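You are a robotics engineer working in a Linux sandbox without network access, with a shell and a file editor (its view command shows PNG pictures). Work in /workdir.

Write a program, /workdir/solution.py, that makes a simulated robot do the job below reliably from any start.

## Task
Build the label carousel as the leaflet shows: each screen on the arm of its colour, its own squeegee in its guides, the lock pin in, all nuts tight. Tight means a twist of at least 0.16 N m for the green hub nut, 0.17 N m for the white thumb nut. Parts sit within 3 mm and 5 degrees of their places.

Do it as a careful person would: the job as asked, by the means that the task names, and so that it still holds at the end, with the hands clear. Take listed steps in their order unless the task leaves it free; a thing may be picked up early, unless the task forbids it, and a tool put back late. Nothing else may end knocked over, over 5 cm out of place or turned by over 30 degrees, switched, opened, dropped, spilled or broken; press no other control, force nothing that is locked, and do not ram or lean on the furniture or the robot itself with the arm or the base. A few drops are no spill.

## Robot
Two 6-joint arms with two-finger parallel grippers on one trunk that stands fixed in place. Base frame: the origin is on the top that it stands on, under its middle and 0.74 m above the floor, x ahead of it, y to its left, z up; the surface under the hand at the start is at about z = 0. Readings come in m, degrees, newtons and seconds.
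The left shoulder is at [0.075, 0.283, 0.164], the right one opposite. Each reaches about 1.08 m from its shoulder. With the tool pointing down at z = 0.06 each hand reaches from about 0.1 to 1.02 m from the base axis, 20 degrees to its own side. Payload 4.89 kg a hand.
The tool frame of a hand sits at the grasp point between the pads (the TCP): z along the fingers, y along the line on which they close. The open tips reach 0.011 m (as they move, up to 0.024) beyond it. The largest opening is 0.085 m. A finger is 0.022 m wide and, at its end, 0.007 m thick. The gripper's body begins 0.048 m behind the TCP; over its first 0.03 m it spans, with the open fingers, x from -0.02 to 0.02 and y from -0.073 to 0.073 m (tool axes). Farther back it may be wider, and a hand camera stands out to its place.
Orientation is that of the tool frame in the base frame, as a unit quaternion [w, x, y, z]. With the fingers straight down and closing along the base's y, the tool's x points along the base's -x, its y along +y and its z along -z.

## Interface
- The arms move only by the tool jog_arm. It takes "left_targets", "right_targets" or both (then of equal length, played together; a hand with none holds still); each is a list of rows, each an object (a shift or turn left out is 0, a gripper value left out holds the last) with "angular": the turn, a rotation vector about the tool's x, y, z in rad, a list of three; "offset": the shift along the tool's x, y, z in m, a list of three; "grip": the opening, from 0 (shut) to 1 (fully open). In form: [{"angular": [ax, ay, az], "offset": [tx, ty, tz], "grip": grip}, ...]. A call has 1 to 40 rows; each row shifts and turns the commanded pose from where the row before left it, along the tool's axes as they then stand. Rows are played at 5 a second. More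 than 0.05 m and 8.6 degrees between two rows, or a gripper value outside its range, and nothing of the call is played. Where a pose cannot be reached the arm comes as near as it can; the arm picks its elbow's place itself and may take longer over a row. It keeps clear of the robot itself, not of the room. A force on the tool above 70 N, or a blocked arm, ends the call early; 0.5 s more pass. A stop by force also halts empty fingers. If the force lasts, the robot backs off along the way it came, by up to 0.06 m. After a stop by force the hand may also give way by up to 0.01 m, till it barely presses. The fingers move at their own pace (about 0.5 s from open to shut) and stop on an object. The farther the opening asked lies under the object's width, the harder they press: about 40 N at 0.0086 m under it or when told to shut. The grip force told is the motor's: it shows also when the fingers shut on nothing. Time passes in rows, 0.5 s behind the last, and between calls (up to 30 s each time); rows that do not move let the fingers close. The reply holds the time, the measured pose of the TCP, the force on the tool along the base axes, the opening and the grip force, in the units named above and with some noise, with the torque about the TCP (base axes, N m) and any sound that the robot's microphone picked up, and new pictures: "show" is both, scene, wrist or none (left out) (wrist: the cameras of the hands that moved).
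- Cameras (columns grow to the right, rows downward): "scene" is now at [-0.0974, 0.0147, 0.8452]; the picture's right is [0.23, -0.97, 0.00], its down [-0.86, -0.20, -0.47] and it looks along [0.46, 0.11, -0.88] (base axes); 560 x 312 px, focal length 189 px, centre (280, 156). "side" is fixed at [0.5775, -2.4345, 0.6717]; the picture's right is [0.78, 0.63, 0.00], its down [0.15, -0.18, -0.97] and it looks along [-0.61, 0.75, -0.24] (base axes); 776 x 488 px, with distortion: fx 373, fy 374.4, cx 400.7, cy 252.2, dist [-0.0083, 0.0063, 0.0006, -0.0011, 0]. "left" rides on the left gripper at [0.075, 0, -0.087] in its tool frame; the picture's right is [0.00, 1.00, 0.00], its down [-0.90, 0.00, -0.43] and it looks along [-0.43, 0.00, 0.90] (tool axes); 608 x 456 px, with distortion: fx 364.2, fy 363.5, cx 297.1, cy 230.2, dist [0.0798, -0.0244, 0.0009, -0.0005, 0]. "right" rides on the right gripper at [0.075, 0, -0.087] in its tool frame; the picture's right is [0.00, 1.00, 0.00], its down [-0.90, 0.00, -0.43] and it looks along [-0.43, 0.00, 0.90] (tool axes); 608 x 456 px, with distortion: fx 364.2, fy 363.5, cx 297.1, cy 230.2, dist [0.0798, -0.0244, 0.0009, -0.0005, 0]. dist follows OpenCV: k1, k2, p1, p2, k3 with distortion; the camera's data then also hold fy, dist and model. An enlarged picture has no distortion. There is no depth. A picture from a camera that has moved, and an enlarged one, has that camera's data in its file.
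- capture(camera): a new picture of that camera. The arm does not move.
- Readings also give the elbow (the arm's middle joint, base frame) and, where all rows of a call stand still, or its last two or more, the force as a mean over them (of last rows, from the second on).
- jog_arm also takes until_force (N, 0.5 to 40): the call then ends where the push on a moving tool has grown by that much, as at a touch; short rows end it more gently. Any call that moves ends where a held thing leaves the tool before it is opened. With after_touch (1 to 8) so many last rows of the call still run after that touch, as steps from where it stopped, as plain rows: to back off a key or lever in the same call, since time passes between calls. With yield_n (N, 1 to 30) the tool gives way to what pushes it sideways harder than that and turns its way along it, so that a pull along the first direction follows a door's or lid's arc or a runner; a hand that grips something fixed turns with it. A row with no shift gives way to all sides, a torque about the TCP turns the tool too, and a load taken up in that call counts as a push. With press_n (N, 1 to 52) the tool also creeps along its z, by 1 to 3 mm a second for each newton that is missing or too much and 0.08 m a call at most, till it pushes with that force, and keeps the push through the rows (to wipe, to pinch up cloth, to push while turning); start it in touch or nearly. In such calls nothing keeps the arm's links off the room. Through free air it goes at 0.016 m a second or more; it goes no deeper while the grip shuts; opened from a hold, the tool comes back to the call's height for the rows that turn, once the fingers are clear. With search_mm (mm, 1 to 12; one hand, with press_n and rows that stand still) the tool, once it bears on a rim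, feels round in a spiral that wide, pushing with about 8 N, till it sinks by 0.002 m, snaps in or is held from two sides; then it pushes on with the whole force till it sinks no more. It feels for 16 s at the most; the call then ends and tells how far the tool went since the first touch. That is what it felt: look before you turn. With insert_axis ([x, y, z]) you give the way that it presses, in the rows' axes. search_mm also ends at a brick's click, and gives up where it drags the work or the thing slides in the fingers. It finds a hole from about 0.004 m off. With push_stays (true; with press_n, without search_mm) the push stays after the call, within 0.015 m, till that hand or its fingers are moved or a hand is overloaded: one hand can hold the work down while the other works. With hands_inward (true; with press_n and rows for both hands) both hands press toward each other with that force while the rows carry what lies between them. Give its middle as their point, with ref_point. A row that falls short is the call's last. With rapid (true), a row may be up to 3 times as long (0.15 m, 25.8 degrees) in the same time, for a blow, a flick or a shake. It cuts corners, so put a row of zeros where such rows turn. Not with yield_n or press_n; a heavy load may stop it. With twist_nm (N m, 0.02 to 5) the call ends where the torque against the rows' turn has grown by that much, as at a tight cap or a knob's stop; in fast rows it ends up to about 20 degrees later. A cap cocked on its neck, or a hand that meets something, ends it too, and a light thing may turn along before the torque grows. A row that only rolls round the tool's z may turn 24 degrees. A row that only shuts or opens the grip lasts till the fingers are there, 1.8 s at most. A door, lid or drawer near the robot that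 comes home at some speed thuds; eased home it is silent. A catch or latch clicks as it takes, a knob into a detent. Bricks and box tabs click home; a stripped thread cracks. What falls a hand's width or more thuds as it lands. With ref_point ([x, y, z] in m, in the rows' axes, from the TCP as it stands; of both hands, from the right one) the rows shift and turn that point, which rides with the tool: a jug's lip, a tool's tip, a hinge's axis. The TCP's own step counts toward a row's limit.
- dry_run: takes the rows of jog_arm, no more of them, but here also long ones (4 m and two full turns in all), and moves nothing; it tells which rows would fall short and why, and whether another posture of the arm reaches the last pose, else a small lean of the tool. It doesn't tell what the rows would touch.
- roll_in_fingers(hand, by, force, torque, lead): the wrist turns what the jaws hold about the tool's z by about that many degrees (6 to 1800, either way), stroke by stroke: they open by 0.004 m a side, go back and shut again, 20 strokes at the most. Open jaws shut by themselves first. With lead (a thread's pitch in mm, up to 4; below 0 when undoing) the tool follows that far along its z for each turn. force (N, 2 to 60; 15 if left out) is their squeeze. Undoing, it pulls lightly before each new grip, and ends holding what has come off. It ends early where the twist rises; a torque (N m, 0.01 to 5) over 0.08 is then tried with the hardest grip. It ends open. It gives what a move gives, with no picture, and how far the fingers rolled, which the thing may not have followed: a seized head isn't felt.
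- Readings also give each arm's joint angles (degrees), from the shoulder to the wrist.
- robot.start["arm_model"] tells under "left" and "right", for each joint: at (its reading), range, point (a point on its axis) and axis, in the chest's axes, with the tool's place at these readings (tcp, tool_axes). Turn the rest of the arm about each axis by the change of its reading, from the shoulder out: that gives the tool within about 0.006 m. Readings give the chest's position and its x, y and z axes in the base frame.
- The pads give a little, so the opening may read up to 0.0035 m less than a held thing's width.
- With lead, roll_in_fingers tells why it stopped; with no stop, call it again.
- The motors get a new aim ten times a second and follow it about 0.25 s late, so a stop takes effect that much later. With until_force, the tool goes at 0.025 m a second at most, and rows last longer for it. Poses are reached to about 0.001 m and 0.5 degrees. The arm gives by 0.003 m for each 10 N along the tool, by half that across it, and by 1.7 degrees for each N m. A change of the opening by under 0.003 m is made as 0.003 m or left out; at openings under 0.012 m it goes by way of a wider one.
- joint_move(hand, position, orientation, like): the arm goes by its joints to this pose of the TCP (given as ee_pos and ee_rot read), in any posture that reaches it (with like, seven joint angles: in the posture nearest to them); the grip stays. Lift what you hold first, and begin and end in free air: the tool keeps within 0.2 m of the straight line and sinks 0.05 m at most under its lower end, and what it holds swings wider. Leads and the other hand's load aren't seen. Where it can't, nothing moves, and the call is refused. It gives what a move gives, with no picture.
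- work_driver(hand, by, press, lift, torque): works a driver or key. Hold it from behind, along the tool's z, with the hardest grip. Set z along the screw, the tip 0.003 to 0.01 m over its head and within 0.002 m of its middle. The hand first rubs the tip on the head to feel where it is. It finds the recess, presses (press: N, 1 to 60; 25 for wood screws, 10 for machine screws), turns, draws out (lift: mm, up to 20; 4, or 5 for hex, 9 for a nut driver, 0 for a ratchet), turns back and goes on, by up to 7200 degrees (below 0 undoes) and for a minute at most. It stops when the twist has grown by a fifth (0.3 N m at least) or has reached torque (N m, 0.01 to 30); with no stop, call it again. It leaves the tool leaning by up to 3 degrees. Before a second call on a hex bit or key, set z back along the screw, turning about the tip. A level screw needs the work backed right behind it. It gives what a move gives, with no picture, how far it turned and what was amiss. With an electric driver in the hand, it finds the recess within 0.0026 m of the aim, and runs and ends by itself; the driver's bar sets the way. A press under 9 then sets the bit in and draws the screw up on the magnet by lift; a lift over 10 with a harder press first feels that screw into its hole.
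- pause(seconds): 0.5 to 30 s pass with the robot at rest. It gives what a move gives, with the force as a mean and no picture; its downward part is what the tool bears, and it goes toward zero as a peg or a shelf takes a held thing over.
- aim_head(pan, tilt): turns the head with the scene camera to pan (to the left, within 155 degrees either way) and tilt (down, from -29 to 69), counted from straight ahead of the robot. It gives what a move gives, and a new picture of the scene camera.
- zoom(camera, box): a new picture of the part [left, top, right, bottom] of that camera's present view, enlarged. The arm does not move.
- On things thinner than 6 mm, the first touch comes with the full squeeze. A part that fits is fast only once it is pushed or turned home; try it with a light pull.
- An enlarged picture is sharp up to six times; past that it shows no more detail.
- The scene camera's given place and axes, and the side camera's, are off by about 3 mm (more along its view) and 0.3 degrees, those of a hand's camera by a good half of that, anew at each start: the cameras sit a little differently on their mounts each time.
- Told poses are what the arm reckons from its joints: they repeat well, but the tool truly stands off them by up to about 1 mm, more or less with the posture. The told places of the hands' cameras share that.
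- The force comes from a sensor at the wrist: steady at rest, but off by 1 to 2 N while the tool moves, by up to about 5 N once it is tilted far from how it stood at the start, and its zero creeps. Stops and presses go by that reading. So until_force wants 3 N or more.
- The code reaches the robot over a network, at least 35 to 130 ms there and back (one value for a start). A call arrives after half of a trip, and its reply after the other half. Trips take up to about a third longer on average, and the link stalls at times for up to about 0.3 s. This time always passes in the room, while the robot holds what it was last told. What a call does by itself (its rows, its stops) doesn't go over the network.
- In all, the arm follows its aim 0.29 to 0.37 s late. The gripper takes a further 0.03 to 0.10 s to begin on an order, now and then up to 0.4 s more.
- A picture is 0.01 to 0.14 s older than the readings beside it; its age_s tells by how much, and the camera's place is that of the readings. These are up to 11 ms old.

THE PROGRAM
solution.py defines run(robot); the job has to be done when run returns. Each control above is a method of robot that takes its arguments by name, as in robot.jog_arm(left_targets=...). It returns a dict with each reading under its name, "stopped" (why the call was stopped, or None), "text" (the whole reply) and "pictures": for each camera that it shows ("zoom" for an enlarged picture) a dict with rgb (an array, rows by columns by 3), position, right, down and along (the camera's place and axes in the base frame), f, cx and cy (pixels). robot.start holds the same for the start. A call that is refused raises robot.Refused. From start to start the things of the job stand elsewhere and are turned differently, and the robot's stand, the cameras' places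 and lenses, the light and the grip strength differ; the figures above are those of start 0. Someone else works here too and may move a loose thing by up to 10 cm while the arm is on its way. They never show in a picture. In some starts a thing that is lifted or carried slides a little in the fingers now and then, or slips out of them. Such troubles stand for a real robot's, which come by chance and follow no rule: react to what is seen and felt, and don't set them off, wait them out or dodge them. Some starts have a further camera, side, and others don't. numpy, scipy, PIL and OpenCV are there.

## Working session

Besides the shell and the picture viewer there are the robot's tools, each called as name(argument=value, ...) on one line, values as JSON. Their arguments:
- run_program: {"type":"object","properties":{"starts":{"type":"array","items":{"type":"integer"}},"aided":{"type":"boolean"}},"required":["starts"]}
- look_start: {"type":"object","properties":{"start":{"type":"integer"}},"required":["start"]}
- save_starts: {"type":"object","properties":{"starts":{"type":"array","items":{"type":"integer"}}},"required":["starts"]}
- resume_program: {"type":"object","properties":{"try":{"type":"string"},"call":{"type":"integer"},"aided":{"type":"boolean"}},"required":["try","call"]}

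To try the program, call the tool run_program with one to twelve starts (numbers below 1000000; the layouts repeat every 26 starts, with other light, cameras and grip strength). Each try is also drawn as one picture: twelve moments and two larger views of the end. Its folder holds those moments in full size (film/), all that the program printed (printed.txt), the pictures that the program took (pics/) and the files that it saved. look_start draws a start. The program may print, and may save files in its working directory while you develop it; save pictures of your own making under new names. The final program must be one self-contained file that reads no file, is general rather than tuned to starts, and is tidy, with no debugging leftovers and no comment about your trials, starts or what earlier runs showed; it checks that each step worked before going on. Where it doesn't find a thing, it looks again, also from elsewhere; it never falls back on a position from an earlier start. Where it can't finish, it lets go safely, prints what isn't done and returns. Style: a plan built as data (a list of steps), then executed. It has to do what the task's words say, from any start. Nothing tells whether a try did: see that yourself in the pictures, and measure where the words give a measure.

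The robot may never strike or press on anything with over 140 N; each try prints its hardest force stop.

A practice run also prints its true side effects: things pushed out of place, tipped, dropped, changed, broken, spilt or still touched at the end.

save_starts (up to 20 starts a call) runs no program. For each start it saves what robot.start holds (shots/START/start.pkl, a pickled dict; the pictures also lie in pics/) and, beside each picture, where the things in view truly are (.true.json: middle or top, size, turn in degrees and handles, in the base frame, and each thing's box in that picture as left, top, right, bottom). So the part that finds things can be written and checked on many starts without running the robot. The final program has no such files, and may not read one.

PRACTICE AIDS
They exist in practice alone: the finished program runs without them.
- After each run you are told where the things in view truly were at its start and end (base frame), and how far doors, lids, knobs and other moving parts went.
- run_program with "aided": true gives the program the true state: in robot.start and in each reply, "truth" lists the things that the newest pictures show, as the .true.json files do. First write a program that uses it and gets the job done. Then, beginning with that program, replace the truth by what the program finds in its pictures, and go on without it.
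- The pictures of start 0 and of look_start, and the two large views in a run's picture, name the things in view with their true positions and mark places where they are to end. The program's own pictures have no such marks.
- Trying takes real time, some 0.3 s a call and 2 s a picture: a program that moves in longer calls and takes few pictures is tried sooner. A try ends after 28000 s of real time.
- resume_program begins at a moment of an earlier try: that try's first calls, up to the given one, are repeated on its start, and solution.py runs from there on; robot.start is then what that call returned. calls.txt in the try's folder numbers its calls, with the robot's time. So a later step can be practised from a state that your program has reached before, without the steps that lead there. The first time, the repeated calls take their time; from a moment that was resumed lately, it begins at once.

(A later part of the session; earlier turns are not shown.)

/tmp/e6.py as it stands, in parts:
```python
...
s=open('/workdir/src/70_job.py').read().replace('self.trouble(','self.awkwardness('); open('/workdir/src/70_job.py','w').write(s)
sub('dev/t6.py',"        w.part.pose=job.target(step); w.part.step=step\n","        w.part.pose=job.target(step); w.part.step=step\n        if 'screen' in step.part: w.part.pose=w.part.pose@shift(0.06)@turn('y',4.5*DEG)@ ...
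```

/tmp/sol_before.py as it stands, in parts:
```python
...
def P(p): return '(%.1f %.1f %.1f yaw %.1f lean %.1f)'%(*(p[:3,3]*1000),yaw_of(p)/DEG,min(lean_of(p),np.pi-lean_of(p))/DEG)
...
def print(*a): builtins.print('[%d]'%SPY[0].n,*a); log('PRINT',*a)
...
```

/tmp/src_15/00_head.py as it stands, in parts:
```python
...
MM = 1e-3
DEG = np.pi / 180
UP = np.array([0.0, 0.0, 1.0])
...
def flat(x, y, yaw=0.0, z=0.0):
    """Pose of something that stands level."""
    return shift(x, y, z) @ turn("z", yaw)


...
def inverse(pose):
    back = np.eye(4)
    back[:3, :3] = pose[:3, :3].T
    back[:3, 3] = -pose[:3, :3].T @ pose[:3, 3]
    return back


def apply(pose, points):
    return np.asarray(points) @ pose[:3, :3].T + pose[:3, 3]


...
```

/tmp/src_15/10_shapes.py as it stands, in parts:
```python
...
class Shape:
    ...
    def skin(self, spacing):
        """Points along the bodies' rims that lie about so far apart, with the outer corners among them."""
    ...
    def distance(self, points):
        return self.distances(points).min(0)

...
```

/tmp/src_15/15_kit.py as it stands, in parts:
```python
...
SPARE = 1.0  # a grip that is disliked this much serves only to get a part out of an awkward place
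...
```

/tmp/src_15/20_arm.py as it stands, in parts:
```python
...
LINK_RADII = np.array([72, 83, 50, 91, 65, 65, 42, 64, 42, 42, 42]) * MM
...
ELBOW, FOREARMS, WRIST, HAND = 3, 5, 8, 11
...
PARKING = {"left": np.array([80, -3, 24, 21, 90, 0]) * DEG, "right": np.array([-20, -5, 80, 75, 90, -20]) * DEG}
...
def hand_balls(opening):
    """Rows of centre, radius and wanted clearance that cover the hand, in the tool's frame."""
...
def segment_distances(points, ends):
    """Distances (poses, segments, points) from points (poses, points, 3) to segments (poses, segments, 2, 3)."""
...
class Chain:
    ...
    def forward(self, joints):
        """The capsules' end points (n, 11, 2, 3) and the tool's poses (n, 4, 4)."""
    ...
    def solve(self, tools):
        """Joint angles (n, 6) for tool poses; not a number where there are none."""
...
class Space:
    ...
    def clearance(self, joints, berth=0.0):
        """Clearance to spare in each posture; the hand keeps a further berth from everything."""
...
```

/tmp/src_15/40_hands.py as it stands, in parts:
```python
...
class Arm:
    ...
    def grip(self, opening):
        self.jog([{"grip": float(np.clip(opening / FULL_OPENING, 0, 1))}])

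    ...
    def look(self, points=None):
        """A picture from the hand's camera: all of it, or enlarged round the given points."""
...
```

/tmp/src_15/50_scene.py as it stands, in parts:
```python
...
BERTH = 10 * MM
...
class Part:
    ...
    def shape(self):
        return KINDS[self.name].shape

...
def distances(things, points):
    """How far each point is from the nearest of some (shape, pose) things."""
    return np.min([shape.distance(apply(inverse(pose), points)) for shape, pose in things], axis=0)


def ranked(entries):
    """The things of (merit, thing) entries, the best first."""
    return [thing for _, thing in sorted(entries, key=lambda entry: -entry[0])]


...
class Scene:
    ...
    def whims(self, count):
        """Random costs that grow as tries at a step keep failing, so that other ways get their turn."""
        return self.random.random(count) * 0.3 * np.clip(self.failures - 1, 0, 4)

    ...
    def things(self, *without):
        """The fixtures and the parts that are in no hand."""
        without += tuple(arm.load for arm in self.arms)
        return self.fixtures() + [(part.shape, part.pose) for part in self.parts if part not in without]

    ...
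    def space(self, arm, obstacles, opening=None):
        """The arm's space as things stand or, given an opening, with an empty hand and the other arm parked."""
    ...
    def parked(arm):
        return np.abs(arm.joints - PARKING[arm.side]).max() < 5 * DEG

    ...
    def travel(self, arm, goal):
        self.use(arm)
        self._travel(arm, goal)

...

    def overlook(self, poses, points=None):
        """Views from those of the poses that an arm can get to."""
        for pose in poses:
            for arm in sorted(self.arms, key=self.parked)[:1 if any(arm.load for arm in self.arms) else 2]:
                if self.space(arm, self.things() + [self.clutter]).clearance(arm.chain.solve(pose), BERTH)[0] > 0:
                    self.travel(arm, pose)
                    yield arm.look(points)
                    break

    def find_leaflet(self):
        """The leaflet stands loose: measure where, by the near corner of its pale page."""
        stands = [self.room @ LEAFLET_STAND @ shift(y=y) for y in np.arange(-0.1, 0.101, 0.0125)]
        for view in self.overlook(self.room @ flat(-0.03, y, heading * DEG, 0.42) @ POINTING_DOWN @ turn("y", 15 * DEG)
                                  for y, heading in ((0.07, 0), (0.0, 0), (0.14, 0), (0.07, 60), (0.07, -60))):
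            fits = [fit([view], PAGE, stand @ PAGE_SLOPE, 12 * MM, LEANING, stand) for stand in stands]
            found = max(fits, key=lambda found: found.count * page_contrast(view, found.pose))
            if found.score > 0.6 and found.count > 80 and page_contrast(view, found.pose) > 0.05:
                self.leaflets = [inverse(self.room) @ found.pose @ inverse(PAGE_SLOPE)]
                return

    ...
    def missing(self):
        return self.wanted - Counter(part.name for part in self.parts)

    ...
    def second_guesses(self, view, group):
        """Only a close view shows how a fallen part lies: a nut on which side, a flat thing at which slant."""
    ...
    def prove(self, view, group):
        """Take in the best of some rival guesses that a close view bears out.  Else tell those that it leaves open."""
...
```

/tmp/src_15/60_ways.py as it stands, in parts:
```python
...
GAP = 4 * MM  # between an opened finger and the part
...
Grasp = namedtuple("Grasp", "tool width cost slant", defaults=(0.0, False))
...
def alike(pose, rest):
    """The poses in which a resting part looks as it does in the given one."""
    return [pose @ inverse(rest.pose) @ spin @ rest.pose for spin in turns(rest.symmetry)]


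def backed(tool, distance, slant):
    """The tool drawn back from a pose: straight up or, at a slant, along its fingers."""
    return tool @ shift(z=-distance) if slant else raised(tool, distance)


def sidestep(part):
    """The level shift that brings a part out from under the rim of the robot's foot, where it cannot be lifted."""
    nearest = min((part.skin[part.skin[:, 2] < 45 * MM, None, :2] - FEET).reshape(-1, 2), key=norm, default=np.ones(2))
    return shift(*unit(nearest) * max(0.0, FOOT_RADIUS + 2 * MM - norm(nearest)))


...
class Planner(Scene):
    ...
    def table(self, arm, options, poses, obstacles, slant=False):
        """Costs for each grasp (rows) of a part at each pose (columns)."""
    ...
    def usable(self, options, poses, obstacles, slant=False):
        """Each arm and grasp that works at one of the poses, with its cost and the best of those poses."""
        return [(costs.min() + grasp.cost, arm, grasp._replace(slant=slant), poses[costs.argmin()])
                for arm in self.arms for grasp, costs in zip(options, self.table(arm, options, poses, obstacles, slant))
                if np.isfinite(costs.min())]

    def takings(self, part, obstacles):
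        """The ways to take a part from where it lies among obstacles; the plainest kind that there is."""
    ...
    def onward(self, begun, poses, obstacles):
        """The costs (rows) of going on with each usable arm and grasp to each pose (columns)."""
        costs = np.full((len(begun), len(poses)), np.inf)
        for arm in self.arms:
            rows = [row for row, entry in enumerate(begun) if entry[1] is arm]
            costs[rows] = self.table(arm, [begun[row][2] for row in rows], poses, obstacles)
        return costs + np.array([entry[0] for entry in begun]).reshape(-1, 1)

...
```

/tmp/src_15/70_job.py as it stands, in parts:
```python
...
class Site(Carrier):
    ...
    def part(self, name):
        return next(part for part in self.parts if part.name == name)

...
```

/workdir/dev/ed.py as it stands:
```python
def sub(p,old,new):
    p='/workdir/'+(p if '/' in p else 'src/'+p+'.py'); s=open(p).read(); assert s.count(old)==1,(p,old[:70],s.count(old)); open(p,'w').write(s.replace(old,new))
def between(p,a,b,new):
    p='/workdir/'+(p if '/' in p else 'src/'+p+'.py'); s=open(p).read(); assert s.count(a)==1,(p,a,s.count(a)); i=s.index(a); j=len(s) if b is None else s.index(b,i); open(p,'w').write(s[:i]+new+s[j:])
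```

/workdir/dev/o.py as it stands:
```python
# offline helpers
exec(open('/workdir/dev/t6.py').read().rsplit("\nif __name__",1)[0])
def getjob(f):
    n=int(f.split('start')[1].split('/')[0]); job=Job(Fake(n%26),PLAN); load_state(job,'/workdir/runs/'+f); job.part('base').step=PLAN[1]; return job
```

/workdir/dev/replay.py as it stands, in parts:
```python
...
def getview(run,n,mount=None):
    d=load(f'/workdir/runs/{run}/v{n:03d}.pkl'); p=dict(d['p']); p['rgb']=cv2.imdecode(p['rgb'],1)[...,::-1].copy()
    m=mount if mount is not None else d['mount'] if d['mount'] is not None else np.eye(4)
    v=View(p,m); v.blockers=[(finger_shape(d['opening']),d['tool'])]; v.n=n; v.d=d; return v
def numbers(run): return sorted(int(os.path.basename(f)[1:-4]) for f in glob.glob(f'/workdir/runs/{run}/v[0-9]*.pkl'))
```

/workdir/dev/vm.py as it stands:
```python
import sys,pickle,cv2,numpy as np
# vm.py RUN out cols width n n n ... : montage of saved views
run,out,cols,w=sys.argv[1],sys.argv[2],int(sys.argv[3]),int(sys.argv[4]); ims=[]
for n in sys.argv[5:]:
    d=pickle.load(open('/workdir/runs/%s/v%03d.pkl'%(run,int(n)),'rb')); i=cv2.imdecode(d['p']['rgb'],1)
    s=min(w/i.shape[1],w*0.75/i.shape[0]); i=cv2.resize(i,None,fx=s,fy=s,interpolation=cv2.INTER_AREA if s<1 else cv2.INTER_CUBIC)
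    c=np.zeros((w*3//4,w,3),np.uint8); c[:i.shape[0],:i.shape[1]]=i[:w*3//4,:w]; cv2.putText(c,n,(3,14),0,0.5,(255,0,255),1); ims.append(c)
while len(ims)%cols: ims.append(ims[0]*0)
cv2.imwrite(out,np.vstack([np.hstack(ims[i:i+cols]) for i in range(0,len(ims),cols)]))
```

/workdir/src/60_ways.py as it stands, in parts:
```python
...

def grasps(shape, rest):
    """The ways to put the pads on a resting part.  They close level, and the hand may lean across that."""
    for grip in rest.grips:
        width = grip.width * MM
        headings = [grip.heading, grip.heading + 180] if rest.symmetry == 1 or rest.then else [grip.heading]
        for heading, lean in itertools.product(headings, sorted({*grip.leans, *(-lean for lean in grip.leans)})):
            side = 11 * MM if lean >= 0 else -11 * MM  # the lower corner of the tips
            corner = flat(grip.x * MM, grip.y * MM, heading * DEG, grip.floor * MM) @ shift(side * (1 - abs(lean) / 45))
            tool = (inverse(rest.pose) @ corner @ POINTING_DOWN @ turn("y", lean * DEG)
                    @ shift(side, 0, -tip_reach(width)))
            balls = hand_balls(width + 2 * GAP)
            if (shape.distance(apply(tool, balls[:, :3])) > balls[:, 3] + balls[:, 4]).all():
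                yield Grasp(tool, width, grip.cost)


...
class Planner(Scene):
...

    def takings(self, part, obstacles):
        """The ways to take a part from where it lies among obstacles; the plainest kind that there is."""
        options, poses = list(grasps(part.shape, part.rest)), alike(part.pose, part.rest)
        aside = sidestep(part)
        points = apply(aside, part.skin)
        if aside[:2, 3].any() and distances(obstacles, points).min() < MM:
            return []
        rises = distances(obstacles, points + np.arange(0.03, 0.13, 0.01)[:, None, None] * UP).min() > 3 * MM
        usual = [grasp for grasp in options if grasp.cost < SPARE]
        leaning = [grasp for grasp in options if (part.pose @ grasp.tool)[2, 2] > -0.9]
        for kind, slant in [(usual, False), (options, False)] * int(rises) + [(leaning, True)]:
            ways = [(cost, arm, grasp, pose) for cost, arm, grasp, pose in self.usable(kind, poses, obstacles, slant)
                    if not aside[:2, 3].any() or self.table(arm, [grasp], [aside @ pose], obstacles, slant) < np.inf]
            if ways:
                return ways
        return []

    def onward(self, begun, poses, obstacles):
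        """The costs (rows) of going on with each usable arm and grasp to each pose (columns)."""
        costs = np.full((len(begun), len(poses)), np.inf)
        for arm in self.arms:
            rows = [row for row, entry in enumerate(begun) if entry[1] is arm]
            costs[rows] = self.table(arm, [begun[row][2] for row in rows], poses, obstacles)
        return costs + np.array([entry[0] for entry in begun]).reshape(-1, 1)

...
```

View /workdir/runs/052_start201/film.png

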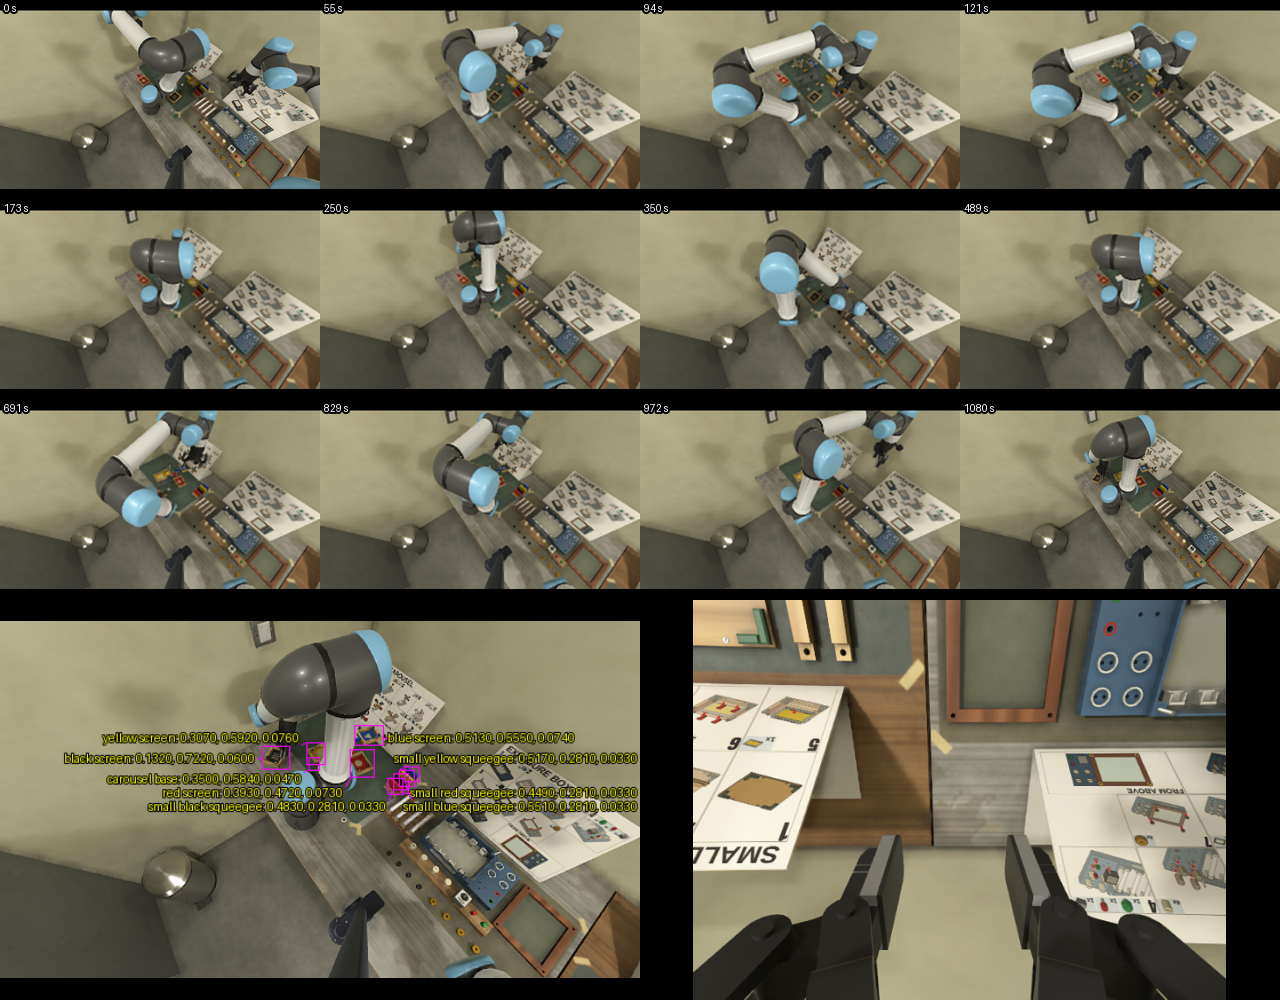

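```bash
cd /workdir && cat > /tmp/p5.py <<'E'
exec(open("/workdir/dev/o.py").read())
job=getjob('051_start201/state_12.pkl'); s=job.part('black screen'); job.parts.remove(s); job.fallen.add(s.name)
R='052_start201'; c=getview(R,440); g=Part(s.name,flat(0.2912,0.465,-171.2*DEG))
job.prove(c,ranked(job.second_guesses(c,[g]))[:2]); s=job.part('black screen'); print(P(s.pose)); arm=job.arms[1]
job.arms[0].joints=PARKING['right']
for n in numbers(R):
    d=getview(R,n).d; q=arm.chain.solve(d['tool']); links=arm.chain.forward(q)[0][:,:ELBOW]
    if d['side']=='left' and n>425: print(n,P(d['tool']),np.round(q[0]/DEG),np.round((segment_distances(s.skin[None],links)[0].min(1)-LINK_RADII[:ELBOW])*1e3))
    else: print(n,d['side'],P(d['tool']))
E
python /tmp/p5.py | uniq -f1 | cut -c1-200; python dev/vm.py 052_start201 /tmp/m.png 3 500 431 439 440 476 491 500
```

```text
(279.3 458.4 -17.6 yaw -174.1 lean 35.8)
398 left (367.3 365.1 325.6 yaw -135.3 lean 4.1)
407 left (665.5 432.0 324.9 yaw 0.2 lean 4.1)
416 left (433.8 548.6 338.9 yaw 89.9 lean 24.2)
421 left (218.4 225.5 324.3 yaw -44.9 lean 4.0)
426 (228.6 355.6 325.2 yaw 134.9 lean 4.2) [-20. -50. 120.  69.  94. -65.] [ 29.  51. 153.]
431 (241.3 457.2 112.9 yaw -172.7 lean 23.9) [-44. -28. 143.  93.  99. -33.] [ 11.  18. 124.]
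439 (313.5 431.0 337.9 yaw 180.0 lean 23.7) [-24. -22. 106.  63.  99. -22.] [ 26.  45. 143.]
445 (293.0 129.6 338.0 yaw 90.0 lean 24.1) [ 42.  -7.  97.  73. 108. -45.] [ 60. 122. 200.]
448 (449.5 554.3 337.3 yaw 134.8 lean 23.9) [-25.  -6.  98.  83. 112. -68.] [ 26.  45. 136.]
452 (639.7 225.7 326.0 yaw -45.2 lean 3.8) [  5.  12.  80.  95.  87. 140.] [ 43.  85. 155.]
457 (-80.0 151.4 325.5 yaw 179.9 lean 4.0) [ 88. -32. 116.  83.  86.  88.] [ 69. 144. 207.]
462 (507.8 776.4 324.7 yaw 135.2 lean 4.0) [-50.   9.  84.  93.  94. -95.] [  5.  11. 106.]
467 (571.8 198.2 326.5 yaw -90.1 lean 4.3) [ 8.  6. 87. 93. 86. 98.] [ 45.  88. 163.]
470 (228.1 636.2 325.9 yaw 134.9 lean 4.3) [ -78.  -36.  118.   84.   93. -123.] [-11. -15.  94.]
475 (153.6 58.0 327.4 yaw -89.9 lean 4.1) [ 53. -22. 111.  93.  88. 143.] [ 64. 131. 211.]
481 (253.2 476.6 131.2 yaw -0.1 lean 15.1) [-43. -35. 144.  98. 100. 138.] [ 11.  18. 125.]
484 (88.2 225.8 325.9 yaw -135.0 lean 4.0) [ 32. -52. 120.  68.  86.  77.] [ 56. 113. 201.]
490 (318.4 430.2 197.3 yaw 180.0 lean 23.7) [-24. -19. 125.  84.  99. -22.] [ 27.  46. 143.]
495 (242.3 457.9 113.4 yaw -172.6 lean 24.4) [-43. -27. 143.  93.  99. -32.] [ 12.  19. 125.]
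499 (314.7 570.0 338.2 yaw -179.8 lean 23.8) [-43. -18. 105.  69. 106. -41.] [ 11.  19. 122.]
504 (288.9 384.4 113.2 yaw -156.2 lean 38.2) [-17.  -7. 131.  87.  98.   6.] [ 31.  56. 144.]
515 (145.9 686.1 77.0 yaw -150.1 lean 30.0) [-80.  -4. 137. 113. 113. -46.] [-12. -17.  95.]
```

View /tmp/m.png

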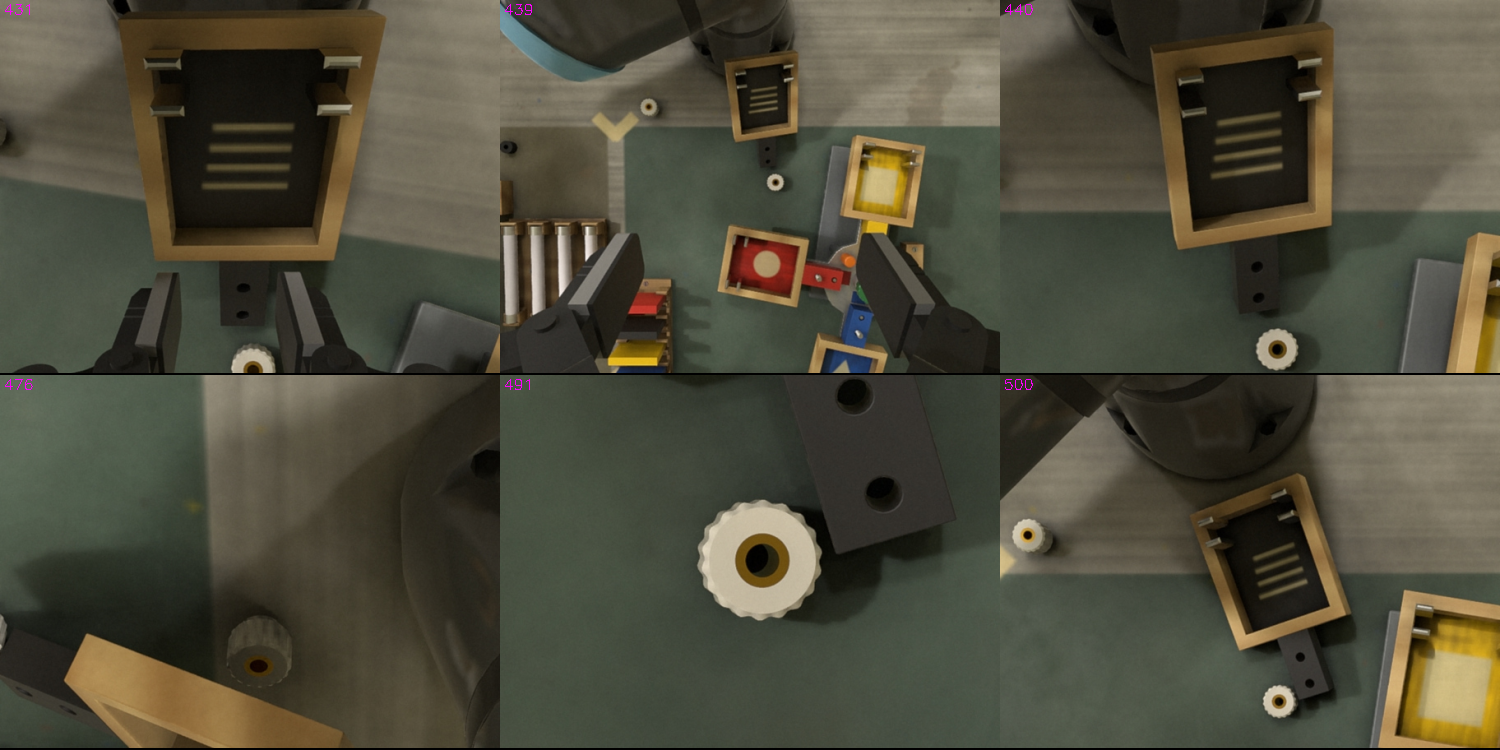

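```bash
cd /workdir && cat > /tmp/e8.py <<'E'
exec(open('/workdir/dev/ed.py').read())
sub('60_ways','''            balls = hand_balls(width + 2 * GAP)
            if (shape.distance(apply(tool, balls[:, :3])) > balls[:, 3] + balls[:, 4]).all():
                yield Grasp(tool, width, grip.cost)
''','''            if straddles(shape, width, [tool]):
                yield Grasp(tool, width, grip.cost)
''')
sub('60_ways','''def grasps(shape, rest):''','''def straddles(shape, width, tools):
    """Whether a hand that is open for a width keeps clear of a shape, at these poses in the shape's frame."""
    balls = hand_balls(width + 2 * GAP)
    return all((shape.distance(apply(tool, balls[:, :3])) > balls[:, 3] + balls[:, 4]).all() for tool in tools)


def grasps(shape, rest):''')
between('60_ways','    def takings(self, part, obstacles):','    def onward(','''    def takings(self, part, obstacles):
        """The ways to take a part from where it lies among obstacles; the plainest kind that there is."""
        options, poses = list(grasps(part.shape, part.rest)), alike(part.pose, part.rest)
        aside = sidestep(part)
        points = apply(aside, part.skin)
        if aside[:2, 3].any() and distances(obstacles, points).min() < MM:
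            return []

        def works(_, arm, grasp, pose):
            tools = (inverse(pose) @ backed(pose @ grasp.tool, way * MM, grasp.slant) for way in range(3, 31, 3))
            return straddles(part.shape, grasp.width, tools) and (
                not aside[:2, 3].any() or self.table(arm, [grasp], [aside @ pose], obstacles, grasp.slant) < np.inf)

        rises = distances(obstacles, points + np.arange(0.03, 0.13, 0.01)[:, None, None] * UP).min() > 3 * MM
        usual = [grasp for grasp in options if grasp.cost < SPARE]
        leaning = [grasp for grasp in options if (part.pose @ grasp.tool)[2, 2] > -0.9]
        for kind, slant in [(usual, False), (options, False)] * int(rises) + [(leaning, True)]:
            ways = self.usable(kind, poses, obstacles + [(part.shape, part.pose)] * int(part.perched), slant)
            if ways := [way for way in ways if works(*way)]:
                return ways
        return []

''')
between('50_scene','    def overlook(self, poses, points=None):','    def find_leaflet','''    def roomy(self, arm, pose):
        """Whether an arm would be well clear of everything with its tool at a pose."""
        return self.space(arm, self.things() + [self.clutter]).clearance(arm.chain.solve(pose), BERTH)[0] > 0

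    def overlook(self, poses, points=None):
        """Views from those of the poses that an arm can get to."""
        for pose in poses:
            for arm in sorted(self.arms, key=self.parked)[:1 if any(arm.load for arm in self.arms) else 2]:
                if self.roomy(arm, pose):
                    self.travel(arm, pose)
                    yield arm.look(points)
                    break

''')
E
python /tmp/e8.py; grep -n "def survey" -A 24 src/50_scene.py; for r in runs/0{21,24,25,33,43,51}_start*; do grep -h "left the tool" $r/log.txt | grep "> jog" | sed 's/.*stopped in \(row [0-9]*\).*/\1/' ; done | sort | uniq -c
```

```text
344:    def survey(self, distance, names):
345-        """Look over the bench from a distance, until the named parts are found or all of it has been seen."""
346-        if not self.missing().keys() & names:
347-            return
348-        cells = self.bench(0.03)
349-        interest = np.ones(len(cells))
350-        if self.last_seen is not None:
351-            interest = 0.02 + np.exp(-(norm(cells - self.last_seen) / 0.12) ** 2)
352-        arms, poses, seen = zip(*self.lookouts(cells, distance))
353-        busy = np.array([not self.parked(arm) for arm in arms])
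354-        while self.missing().keys() & names and (np.array(seen) @ interest).any():
355-            best = int(np.argmax(np.array(seen) @ interest / (2 - busy + self.whims(len(seen)))))
356-            arm, busy = arms[best], np.array([arm is arms[best] for arm in arms])
357-            interest[seen[best]] = 0
358-            try:
359-                self.travel(arm, poses[best])
360-            except Trouble:
361-                continue
362-            if arm.opening < FULL_OPENING - 5 * MM:
363-                arm.grip(FULL_OPENING)
364-            self.inspect(arm, arm.look(), apply(self.room, [[*corner, 0] for corner in zip(*BENCH)])[:, :2])
365-
366-    def search(self, step):
367-        """Look for the missing parts, from other places each time round; the step needs its own."""
368-        if not self.at_hand(step) or self.missing() - self.unseen:
      1 row 10
      7 row 5
      5 row 6
      4 row 7
      3 row 9
```

```bash
cd /workdir && ls && wc -l src/* && cat /tmp/e8.py | head -120
```

```text
dev
pics
runs
shots
solution.py
src
start0
   102 src/00_head.py
   161 src/10_shapes.py
   144 src/15_kit.py
   264 src/20_arm.py
   167 src/30_vision.py
   179 src/35_find.py
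   148 src/40_hands.py
   510 src/50_scene.py
   183 src/60_ways.py
   152 src/65_carry.py
   582 src/70_job.py
    44 src/90_plan.py
  2636 total
exec(open('/workdir/dev/ed.py').read())
sub('60_ways','''            balls = hand_balls(width + 2 * GAP)
            if (shape.distance(apply(tool, balls[:, :3])) > balls[:, 3] + balls[:, 4]).all():
                yield Grasp(tool, width, grip.cost)
''','''            if straddles(shape, width, [tool]):
                yield Grasp(tool, width, grip.cost)
''')
sub('60_ways','''def grasps(shape, rest):''','''def straddles(shape, width, tools):
    """Whether a hand that is open for a width keeps clear of a shape, at these poses in the shape's frame."""
    balls = hand_balls(width + 2 * GAP)
    return all((shape.distance(apply(tool, balls[:, :3])) > balls[:, 3] + balls[:, 4]).all() for tool in tools)


def grasps(shape, rest):''')
between('60_ways','    def takings(self, part, obstacles):','    def onward(','''    def takings(self, part, obstacles):
        """The ways to take a part from where it lies among obstacles; the plainest kind that there is."""
        options, poses = list(grasps(part.shape, part.rest)), alike(part.pose, part.rest)
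        aside = sidestep(part)
        points = apply(aside, part.skin)
        if aside[:2, 3].any() and distances(obstacles, points).min() < MM:
            return []

        def works(_, arm, grasp, pose):
            tools = (inverse(pose) @ backed(pose @ grasp.tool, way * MM, grasp.slant) for way in range(3, 31, 3))
            return straddles(part.shape, grasp.width, tools) and (
                not aside[:2, 3].any() or self.table(arm, [grasp], [aside @ pose], obstacles, grasp.slant) < np.inf)

        rises = distances(obstacles, points + np.arange(0.03, 0.13, 0.01)[:, None, None] * UP).min() > 3 * MM
        usual = [grasp for grasp in options if grasp.cost < SPARE]
        leaning = [grasp for grasp in options if (part.pose @ grasp.tool)[2, 2] > -0.9]
        for kind, slant in [(usual, False), (options, False)] * int(rises) + [(leaning, True)]:
            ways = self.usable(kind, poses, obstacles + [(part.shape, part.pose)] * int(part.perched), slant)
            if ways := [way for way in ways if works(*way)]:
                return ways
        return []

''')
between('50_scene','    def overlook(self, poses, points=None):','    def find_leaflet','''    def roomy(self, arm, pose):
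        """Whether an arm would be well clear of everything with its tool at a pose."""
        return self.space(arm, self.things() + [self.clutter]).clearance(arm.chain.solve(pose), BERTH)[0] > 0

    def overlook(self, poses, points=None):
        """Views from those of the poses that an arm can get to."""
        for pose in poses:
            for arm in sorted(self.arms, key=self.parked)[:1 if any(arm.load for arm in self.arms) else 2]:
                if self.roomy(arm, pose):
                    self.travel(arm, pose)
                    yield arm.look(points)
                    break

''')
```

```bash
cd /workdir && sed -n 250,420p src/50_scene.py
```

```text
                    return
        raise Trouble("the squeegee rack is not to be seen")

    def calibrate(self, arm):
        """Measure how the camera sits on the hand, by turning the hand over the rack."""
        space, views = self.space(arm, self.things(), FULL_OPENING), []
        self.use(arm)
        for y, z, heading in ((0, 0.26, -90), (0, 0.17, 0), (0.06, 0.26, 0), (0, 0.26, 90), (0, 0.17, 180),
                              (0, 0.17, -90), (0, 0.17, 90)):
            pose = self.room @ flat(0, y, heading * DEG, z) @ POINTING_DOWN
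            if len(views) < 5 and space.clearance(arm.chain.solve(pose), BERTH)[0] > 0:
                self.travel(arm, pose)
                views.append(arm.look(apply(self.room, RACK.shape.corners)))
        mount, found = calibrate(views, RACK.shape, self.room)
        if len(views) < 3 or found.score < 0.72:
            raise Trouble(f"the {arm.side} camera cannot be checked on the rack")
        arm.mount = mount
        if not self.parts:
            self.room = flat(*found.pose[:2, 3], yaw_of(found.pose))
            self.parts = [Part(f"{solid.colour} squeegee", self.room @ shift(solid.centre[0], 0, 6 * MM))
                          for solid in RACK.shape.solids]

    def roomy(self, arm, pose):
        """Whether an arm would be well clear of everything with its tool at a pose."""
        return self.space(arm, self.things() + [self.clutter]).clearance(arm.chain.solve(pose), BERTH)[0] > 0

    def overlook(self, poses, points=None):
        """Views from those of the poses that an arm can get to."""
        for pose in poses:
            for arm in sorted(self.arms, key=self.parked)[:1 if any(arm.load for arm in self.arms) else 2]:
                if self.roomy(arm, pose):
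                    self.travel(arm, pose)
                    yield arm.look(points)
                    break

    def find_leaflet(self):
        """The leaflet stands loose: measure where, by the near corner of its pale page."""
        stands = [self.room @ LEAFLET_STAND @ shift(y=y) for y in np.arange(-0.1, 0.101, 0.0125)]
        for view in self.overlook(self.room @ flat(-0.03, y, heading * DEG, 0.42) @ POINTING_DOWN @ turn("y", 15 * DEG)
                                  for y, heading in ((0.07, 0), (0.0, 0), (0.14, 0), (0.07, 60), (0.07, -60))):
            fits = [fit([view], PAGE, stand @ PAGE_SLOPE, 12 * MM, LEANING, stand) for stand in stands]
            found = max(fits, key=lambda found: found.count * page_contrast(view, found.pose))
            if found.score > 0.6 and found.count > 80 and page_contrast(view, found.pose) > 0.05:
                self.leaflets = [inverse(self.room) @ found.pose @ inverse(PAGE_SLOPE)]
                return

    # ---- finding the parts

    def missing(self):
        return self.wanted - Counter(part.name for part in self.parts)

    def forget(self, part, why):
        """Give up what was known of a part, so that it is searched for again."""
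        self.parts.remove(part)
        self.last_seen = part.middle * [1, 1, 0]
        raise Trouble(f"the {part.name} {why}")

    def lose(self, part, why):
        """The same for a part that seems to have fallen."""
        self.fallen.add(part.name)
        if part.shape.radius > 0.07 and norm(part.middle[:2] - FEET[1]) < 0.35:  # it may stand up in the shoulder's way
            self.arms[1].rein(True)
        self.forget(part, why)

    def bench(self, spacing, area=BENCH):
        """Points all over the bench where a part could lie."""
        x, y = (np.arange(low + spacing / 2, high, spacing) for low, high in area)
        points = apply(self.room, list(itertools.product(x, y, [8 * MM])))
        return points[distances(self.surroundings(), points) > 0]

    def lookouts(self, cells, distance):
        """Poses from which a camera overlooks the bench, each with its arm and the cells that it sees."""
        poses = np.array([aimed(point, distance, heading * DEG, lean * DEG) for point in self.bench(0.14)
                          for heading in range(-135, 181, 45) for lean in (24, 4)])
        screens = self.surroundings() + [(part.shape, part.pose) for part in self.parts if part.step]
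        for arm in self.arms:
            space = self.space(arm, self.things() + [self.clutter], FULL_OPENING)
            postures = arm.chain.solve(poses)
            free = space.clearance(postures, BERTH) > 15 * MM
            for links, pose in zip(arm.chain.forward(postures[free])[0], poses[free]):
                camera = pose @ CAMERA
                local = apply(inverse(camera), cells)
                across, down = np.abs(local[:, 0]) / local[:, 2], local[:, 1] / local[:, 2]
                seen = (across < 0.68) & (down > -0.5) & ((down < 0.06) | ((across < 0.2) & (down < 0.45)))
                for shape, at in screens:
                    seen[seen] = ~shape.hides(apply(inverse(at), camera[:3, 3]), apply(inverse(at), cells[seen]))
                sights = cells[seen] + np.linspace(0.2, 0.8, 6)[:, None, None] * (camera[:3, 3] - cells[seen])
                gaps = segment_distances(sights, np.concatenate([links[:WRIST], space.other_arm[0]])[None])
                seen[seen] = gaps.min((0, 1)) > 0.075
                yield arm, pose, seen

    def at_hand(self, step):
        return [part for part in self.parts if part.name == step.part and (not part.step or part.step is step)]

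    def survey(self, distance, names):
        """Look over the bench from a distance, until the named parts are found or all of it has been seen."""
        if not self.missing().keys() & names:
            return
        cells = self.bench(0.03)
        interest = np.ones(len(cells))
        if self.last_seen is not None:
            interest = 0.02 + np.exp(-(norm(cells - self.last_seen) / 0.12) ** 2)
        arms, poses, seen = zip(*self.lookouts(cells, distance))
        busy = np.array([not self.parked(arm) for arm in arms])
        while self.missing().keys() & names and (np.array(seen) @ interest).any():
            best = int(np.argmax(np.array(seen) @ interest / (2 - busy + self.whims(len(seen)))))
            arm, busy = arms[best], np.array([arm is arms[best] for arm in arms])
            interest[seen[best]] = 0
            try:
                self.travel(arm, poses[best])
            except Trouble:
                continue
            if arm.opening < FULL_OPENING - 5 * MM:
                arm.grip(FULL_OPENING)
            self.inspect(arm, arm.look(), apply(self.room, [[*corner, 0] for corner in zip(*BENCH)])[:, :2])

    def search(self, step):
        """Look for the missing parts, from other places each time round; the step needs its own."""
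        if not self.at_hand(step) or self.missing() - self.unseen:
            self.mirages = []
            for name in SQUEEGEES & self.missing().keys():
                self.look_round(Part(name, shift(*self.last_seen)))
            for distance in (0.44, 0.3, 0.37):
                self.survey(distance, self.wanted)
            self.unseen = self.missing()
        if not self.at_hand(step):  # it may have fallen over, or have been taken for another of the small parts
            self.fallen.add(step.part)
            self.parts = [part for part in self.parts if part.step or part.shape.radius > 0.03]
            raise Trouble(f"the {step.part} is not to be seen")
        self.arms[1].rein(False)

    def borne(self, part, others):
        """Whether a part could stay where it is: on the bench, or lying or leaning on something."""
        return not part.perched or (part.skin[:, 2].min() > -3 * MM
                                    and distances(others + self.surroundings(), part.skin).min() < 5 * MM)

    def locate(self, view, part, others, fitter=best_fit):
        """Fit a loose part as lying plainly on the bench or, if it has fallen and that shows better, anyhow."""
        found = fitter([view], part.shape, part.pose, others=others)
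        if part.name in self.fallen:
            freer = fitter([view], part.shape, found.pose, spread=TUMBLED, others=others)
            if freer.score > found.score + (-0.02 if part.perched else 0.05):
                return freer if self.borne(Part(part.name, freer.pose), self.things(part)) else found
        return found

    def landing(self, view, part):
        """Where a part first meets something when it sinks along the line of sight."""
        sight = (view.eye - part.middle) / (view.eye - part.middle)[2]
        shifts = np.outer(np.arange(90, -1, -1) * MM - (part.pose - part.rest.pose)[2, 3], sight)
        gaps = distances(self.things(), apply(part.pose, part.shape.skin(10 * MM)) + shifts[:-1, None]).min(1)
        return Part(part.name, shift(*shifts[np.append(gaps < 0.5 * MM, True).argmax()]) @ part.pose)

    def sightings(self, view, name, area):
        """Where the outline and colour of a part show in a picture.  One that has fallen may lie on other things."""
        shape, _, rests = KINDS[name]
        for rest, ledge in itertools.product(rests, LEDGES) if name in self.fallen else [(rests[0], 0.0)]:
            for pose in candidates(view, shape, on_ledge(rest, ledge), *area, 14):
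                if colour_error(view, shape, pose) < 2.2:
                    if not ledge:
                        yield Part(name, pose)
                    landed = name in self.fallen and self.landing(view, Part(name, pose))
                    if landed and landed.perched and abs(landed.pose - pose)[2, 3] < 25 * MM:
                        yield landed

    def guesses(self, view, name, area):
        """Where a part may lie by the look of a picture: each guess with its merit."""
        for guess in self.sightings(view, name, area):
            heart = apply(guess.pose, [guess.shape.middle, guess.shape.solids[0].centre]) + 4 * MM * UP
            free = distances(self.surroundings() + self.fixtures(), heart).min() > -6 * MM
            if free and not edge_on(view, guess.shape, guess.pose):
                found = self.locate(view, guess, (), fit)
```

```bash
cd /workdir && cat > /tmp/e9.py <<'EOF'
exec(open('/workdir/dev/ed.py').read())
sub('50_scene','''        busy = np.array([not self.parked(arm) for arm in arms])
        while self.missing().keys() & names and (np.array(seen) @ interest).any():
            best = int(np.argmax(np.array(seen) @ interest / (2 - busy + self.whims(len(seen)))))
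            arm, busy = arms[best], np.array([arm is arms[best] for arm in arms])
''','''        seen, busy = np.array(seen), np.array([not self.parked(arm) for arm in arms])
        while self.missing().keys() & names and (seen @ interest).any():
            best = int(np.argmax(seen @ interest / (2 - busy + self.whims(len(seen)))))
            if not self.roomy(arms[best], poses[best]):  # a part that was found meanwhile is in the way
                seen[best] = False
                continue
            arm, busy = arms[best], np.array([arm is arms[best] for arm in arms])
''')
EOF
python /tmp/e9.py && python dev/lint.py; cat dev/all6.sh; cat /tmp/p3.py; cat dev/inj.py; cat dev/r1.py
```

```text
undefined set()
unknown attrs {('self', 'name')}
unused {'_', 'run'}
long []
#!/bin/bash
# dry-plan layouts on two cores -> /tmp/all6.txt
cd /workdir; L=${@:-$(seq 0 25)}; echo $L | tr ' ' '\n' | OMP_NUM_THREADS=1 OPENBLAS_NUM_THREADS=1 xargs -P2 -n1 timeout 400 python dev/t6.py > /tmp/all6.txt 2>&1; sort -n /tmp/all6.txt
exec(open("/workdir/dev/o.py").read())
job=getjob('051_start201/state_12.pkl'); s=job.part('black screen'); job.parts.remove(s); job.fallen.add(s.name)
c=getview('051_start201',399); g=Part(s.name,flat(0.2912,0.465,-171.2*DEG))
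job.prove(c,ranked(job.second_guesses(c,[g]))[:2]); s=job.part('black screen'); print(P(s.pose),sidestep(s)[:3,3]*1e3)
for cost,arm,g,pose in sorted(job.takings(s,job.things(s)),key=lambda e:e[0]):
    tool=pose@g.tool; out=[]
    for h in (0,0.035,0.07):
        top=backed(tool,h,g.slant); q=arm.chain.solve(top); links=arm.chain.forward(q)[0][:,:ELBOW]
        out.append((segment_distances(apply(top@inverse(tool),s.skin)[None],links)[0].min(1)-LINK_RADII[:ELBOW])*1e3)
    print('%.2f'%cost,arm.side,P(tool),g.slant,'q1 %.0f'%(q[0,0]/DEG),np.round(out).tolist())
print(dry(job,12))
# practice only: drop parts on purpose to exercise the recovery
RNG=np.random.default_rng(int(time.time()*1000)%100000); DROPS=Counter()
CHANCE=dict(ring=0.3,platen=0.2,rotor=0.5,collar=0.3,pin=0.3,nut=0.5,screen=0.15,squeegee=0.5)
def drop(arm):
    DROPS[arm.load.name]+=1; log('INJECT',arm.load.name,P(arm.pose@arm.load_pose))
    arm.grip(arm.grasp.width+12*MM); arm.rest(); arm.grip(arm.grasp.width-10*MM); raise Trouble('injected drop')
_take=Carrier.take
def take(self,way):
    _take(self,way); name=way.part.name
    if DROPS[name]<(3 if name=='thumb nut' else 1) and RNG.random()<CHANCE[name.split()[-1]]:
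        way.arm.glide(backed(way.arm.pose,-0.008,way.grasp.slant)@turn('y',RNG.uniform(-0.15,0.15))@turn('x',RNG.uniform(-0.05,0.05))); drop(way.arm)
Carrier.take=take
def run(robot):
    robot=SPY[0]=Spy(robot)
    job=Job(robot,PLAN); steps(job,0); job.attempt(LAST); log('END')
```

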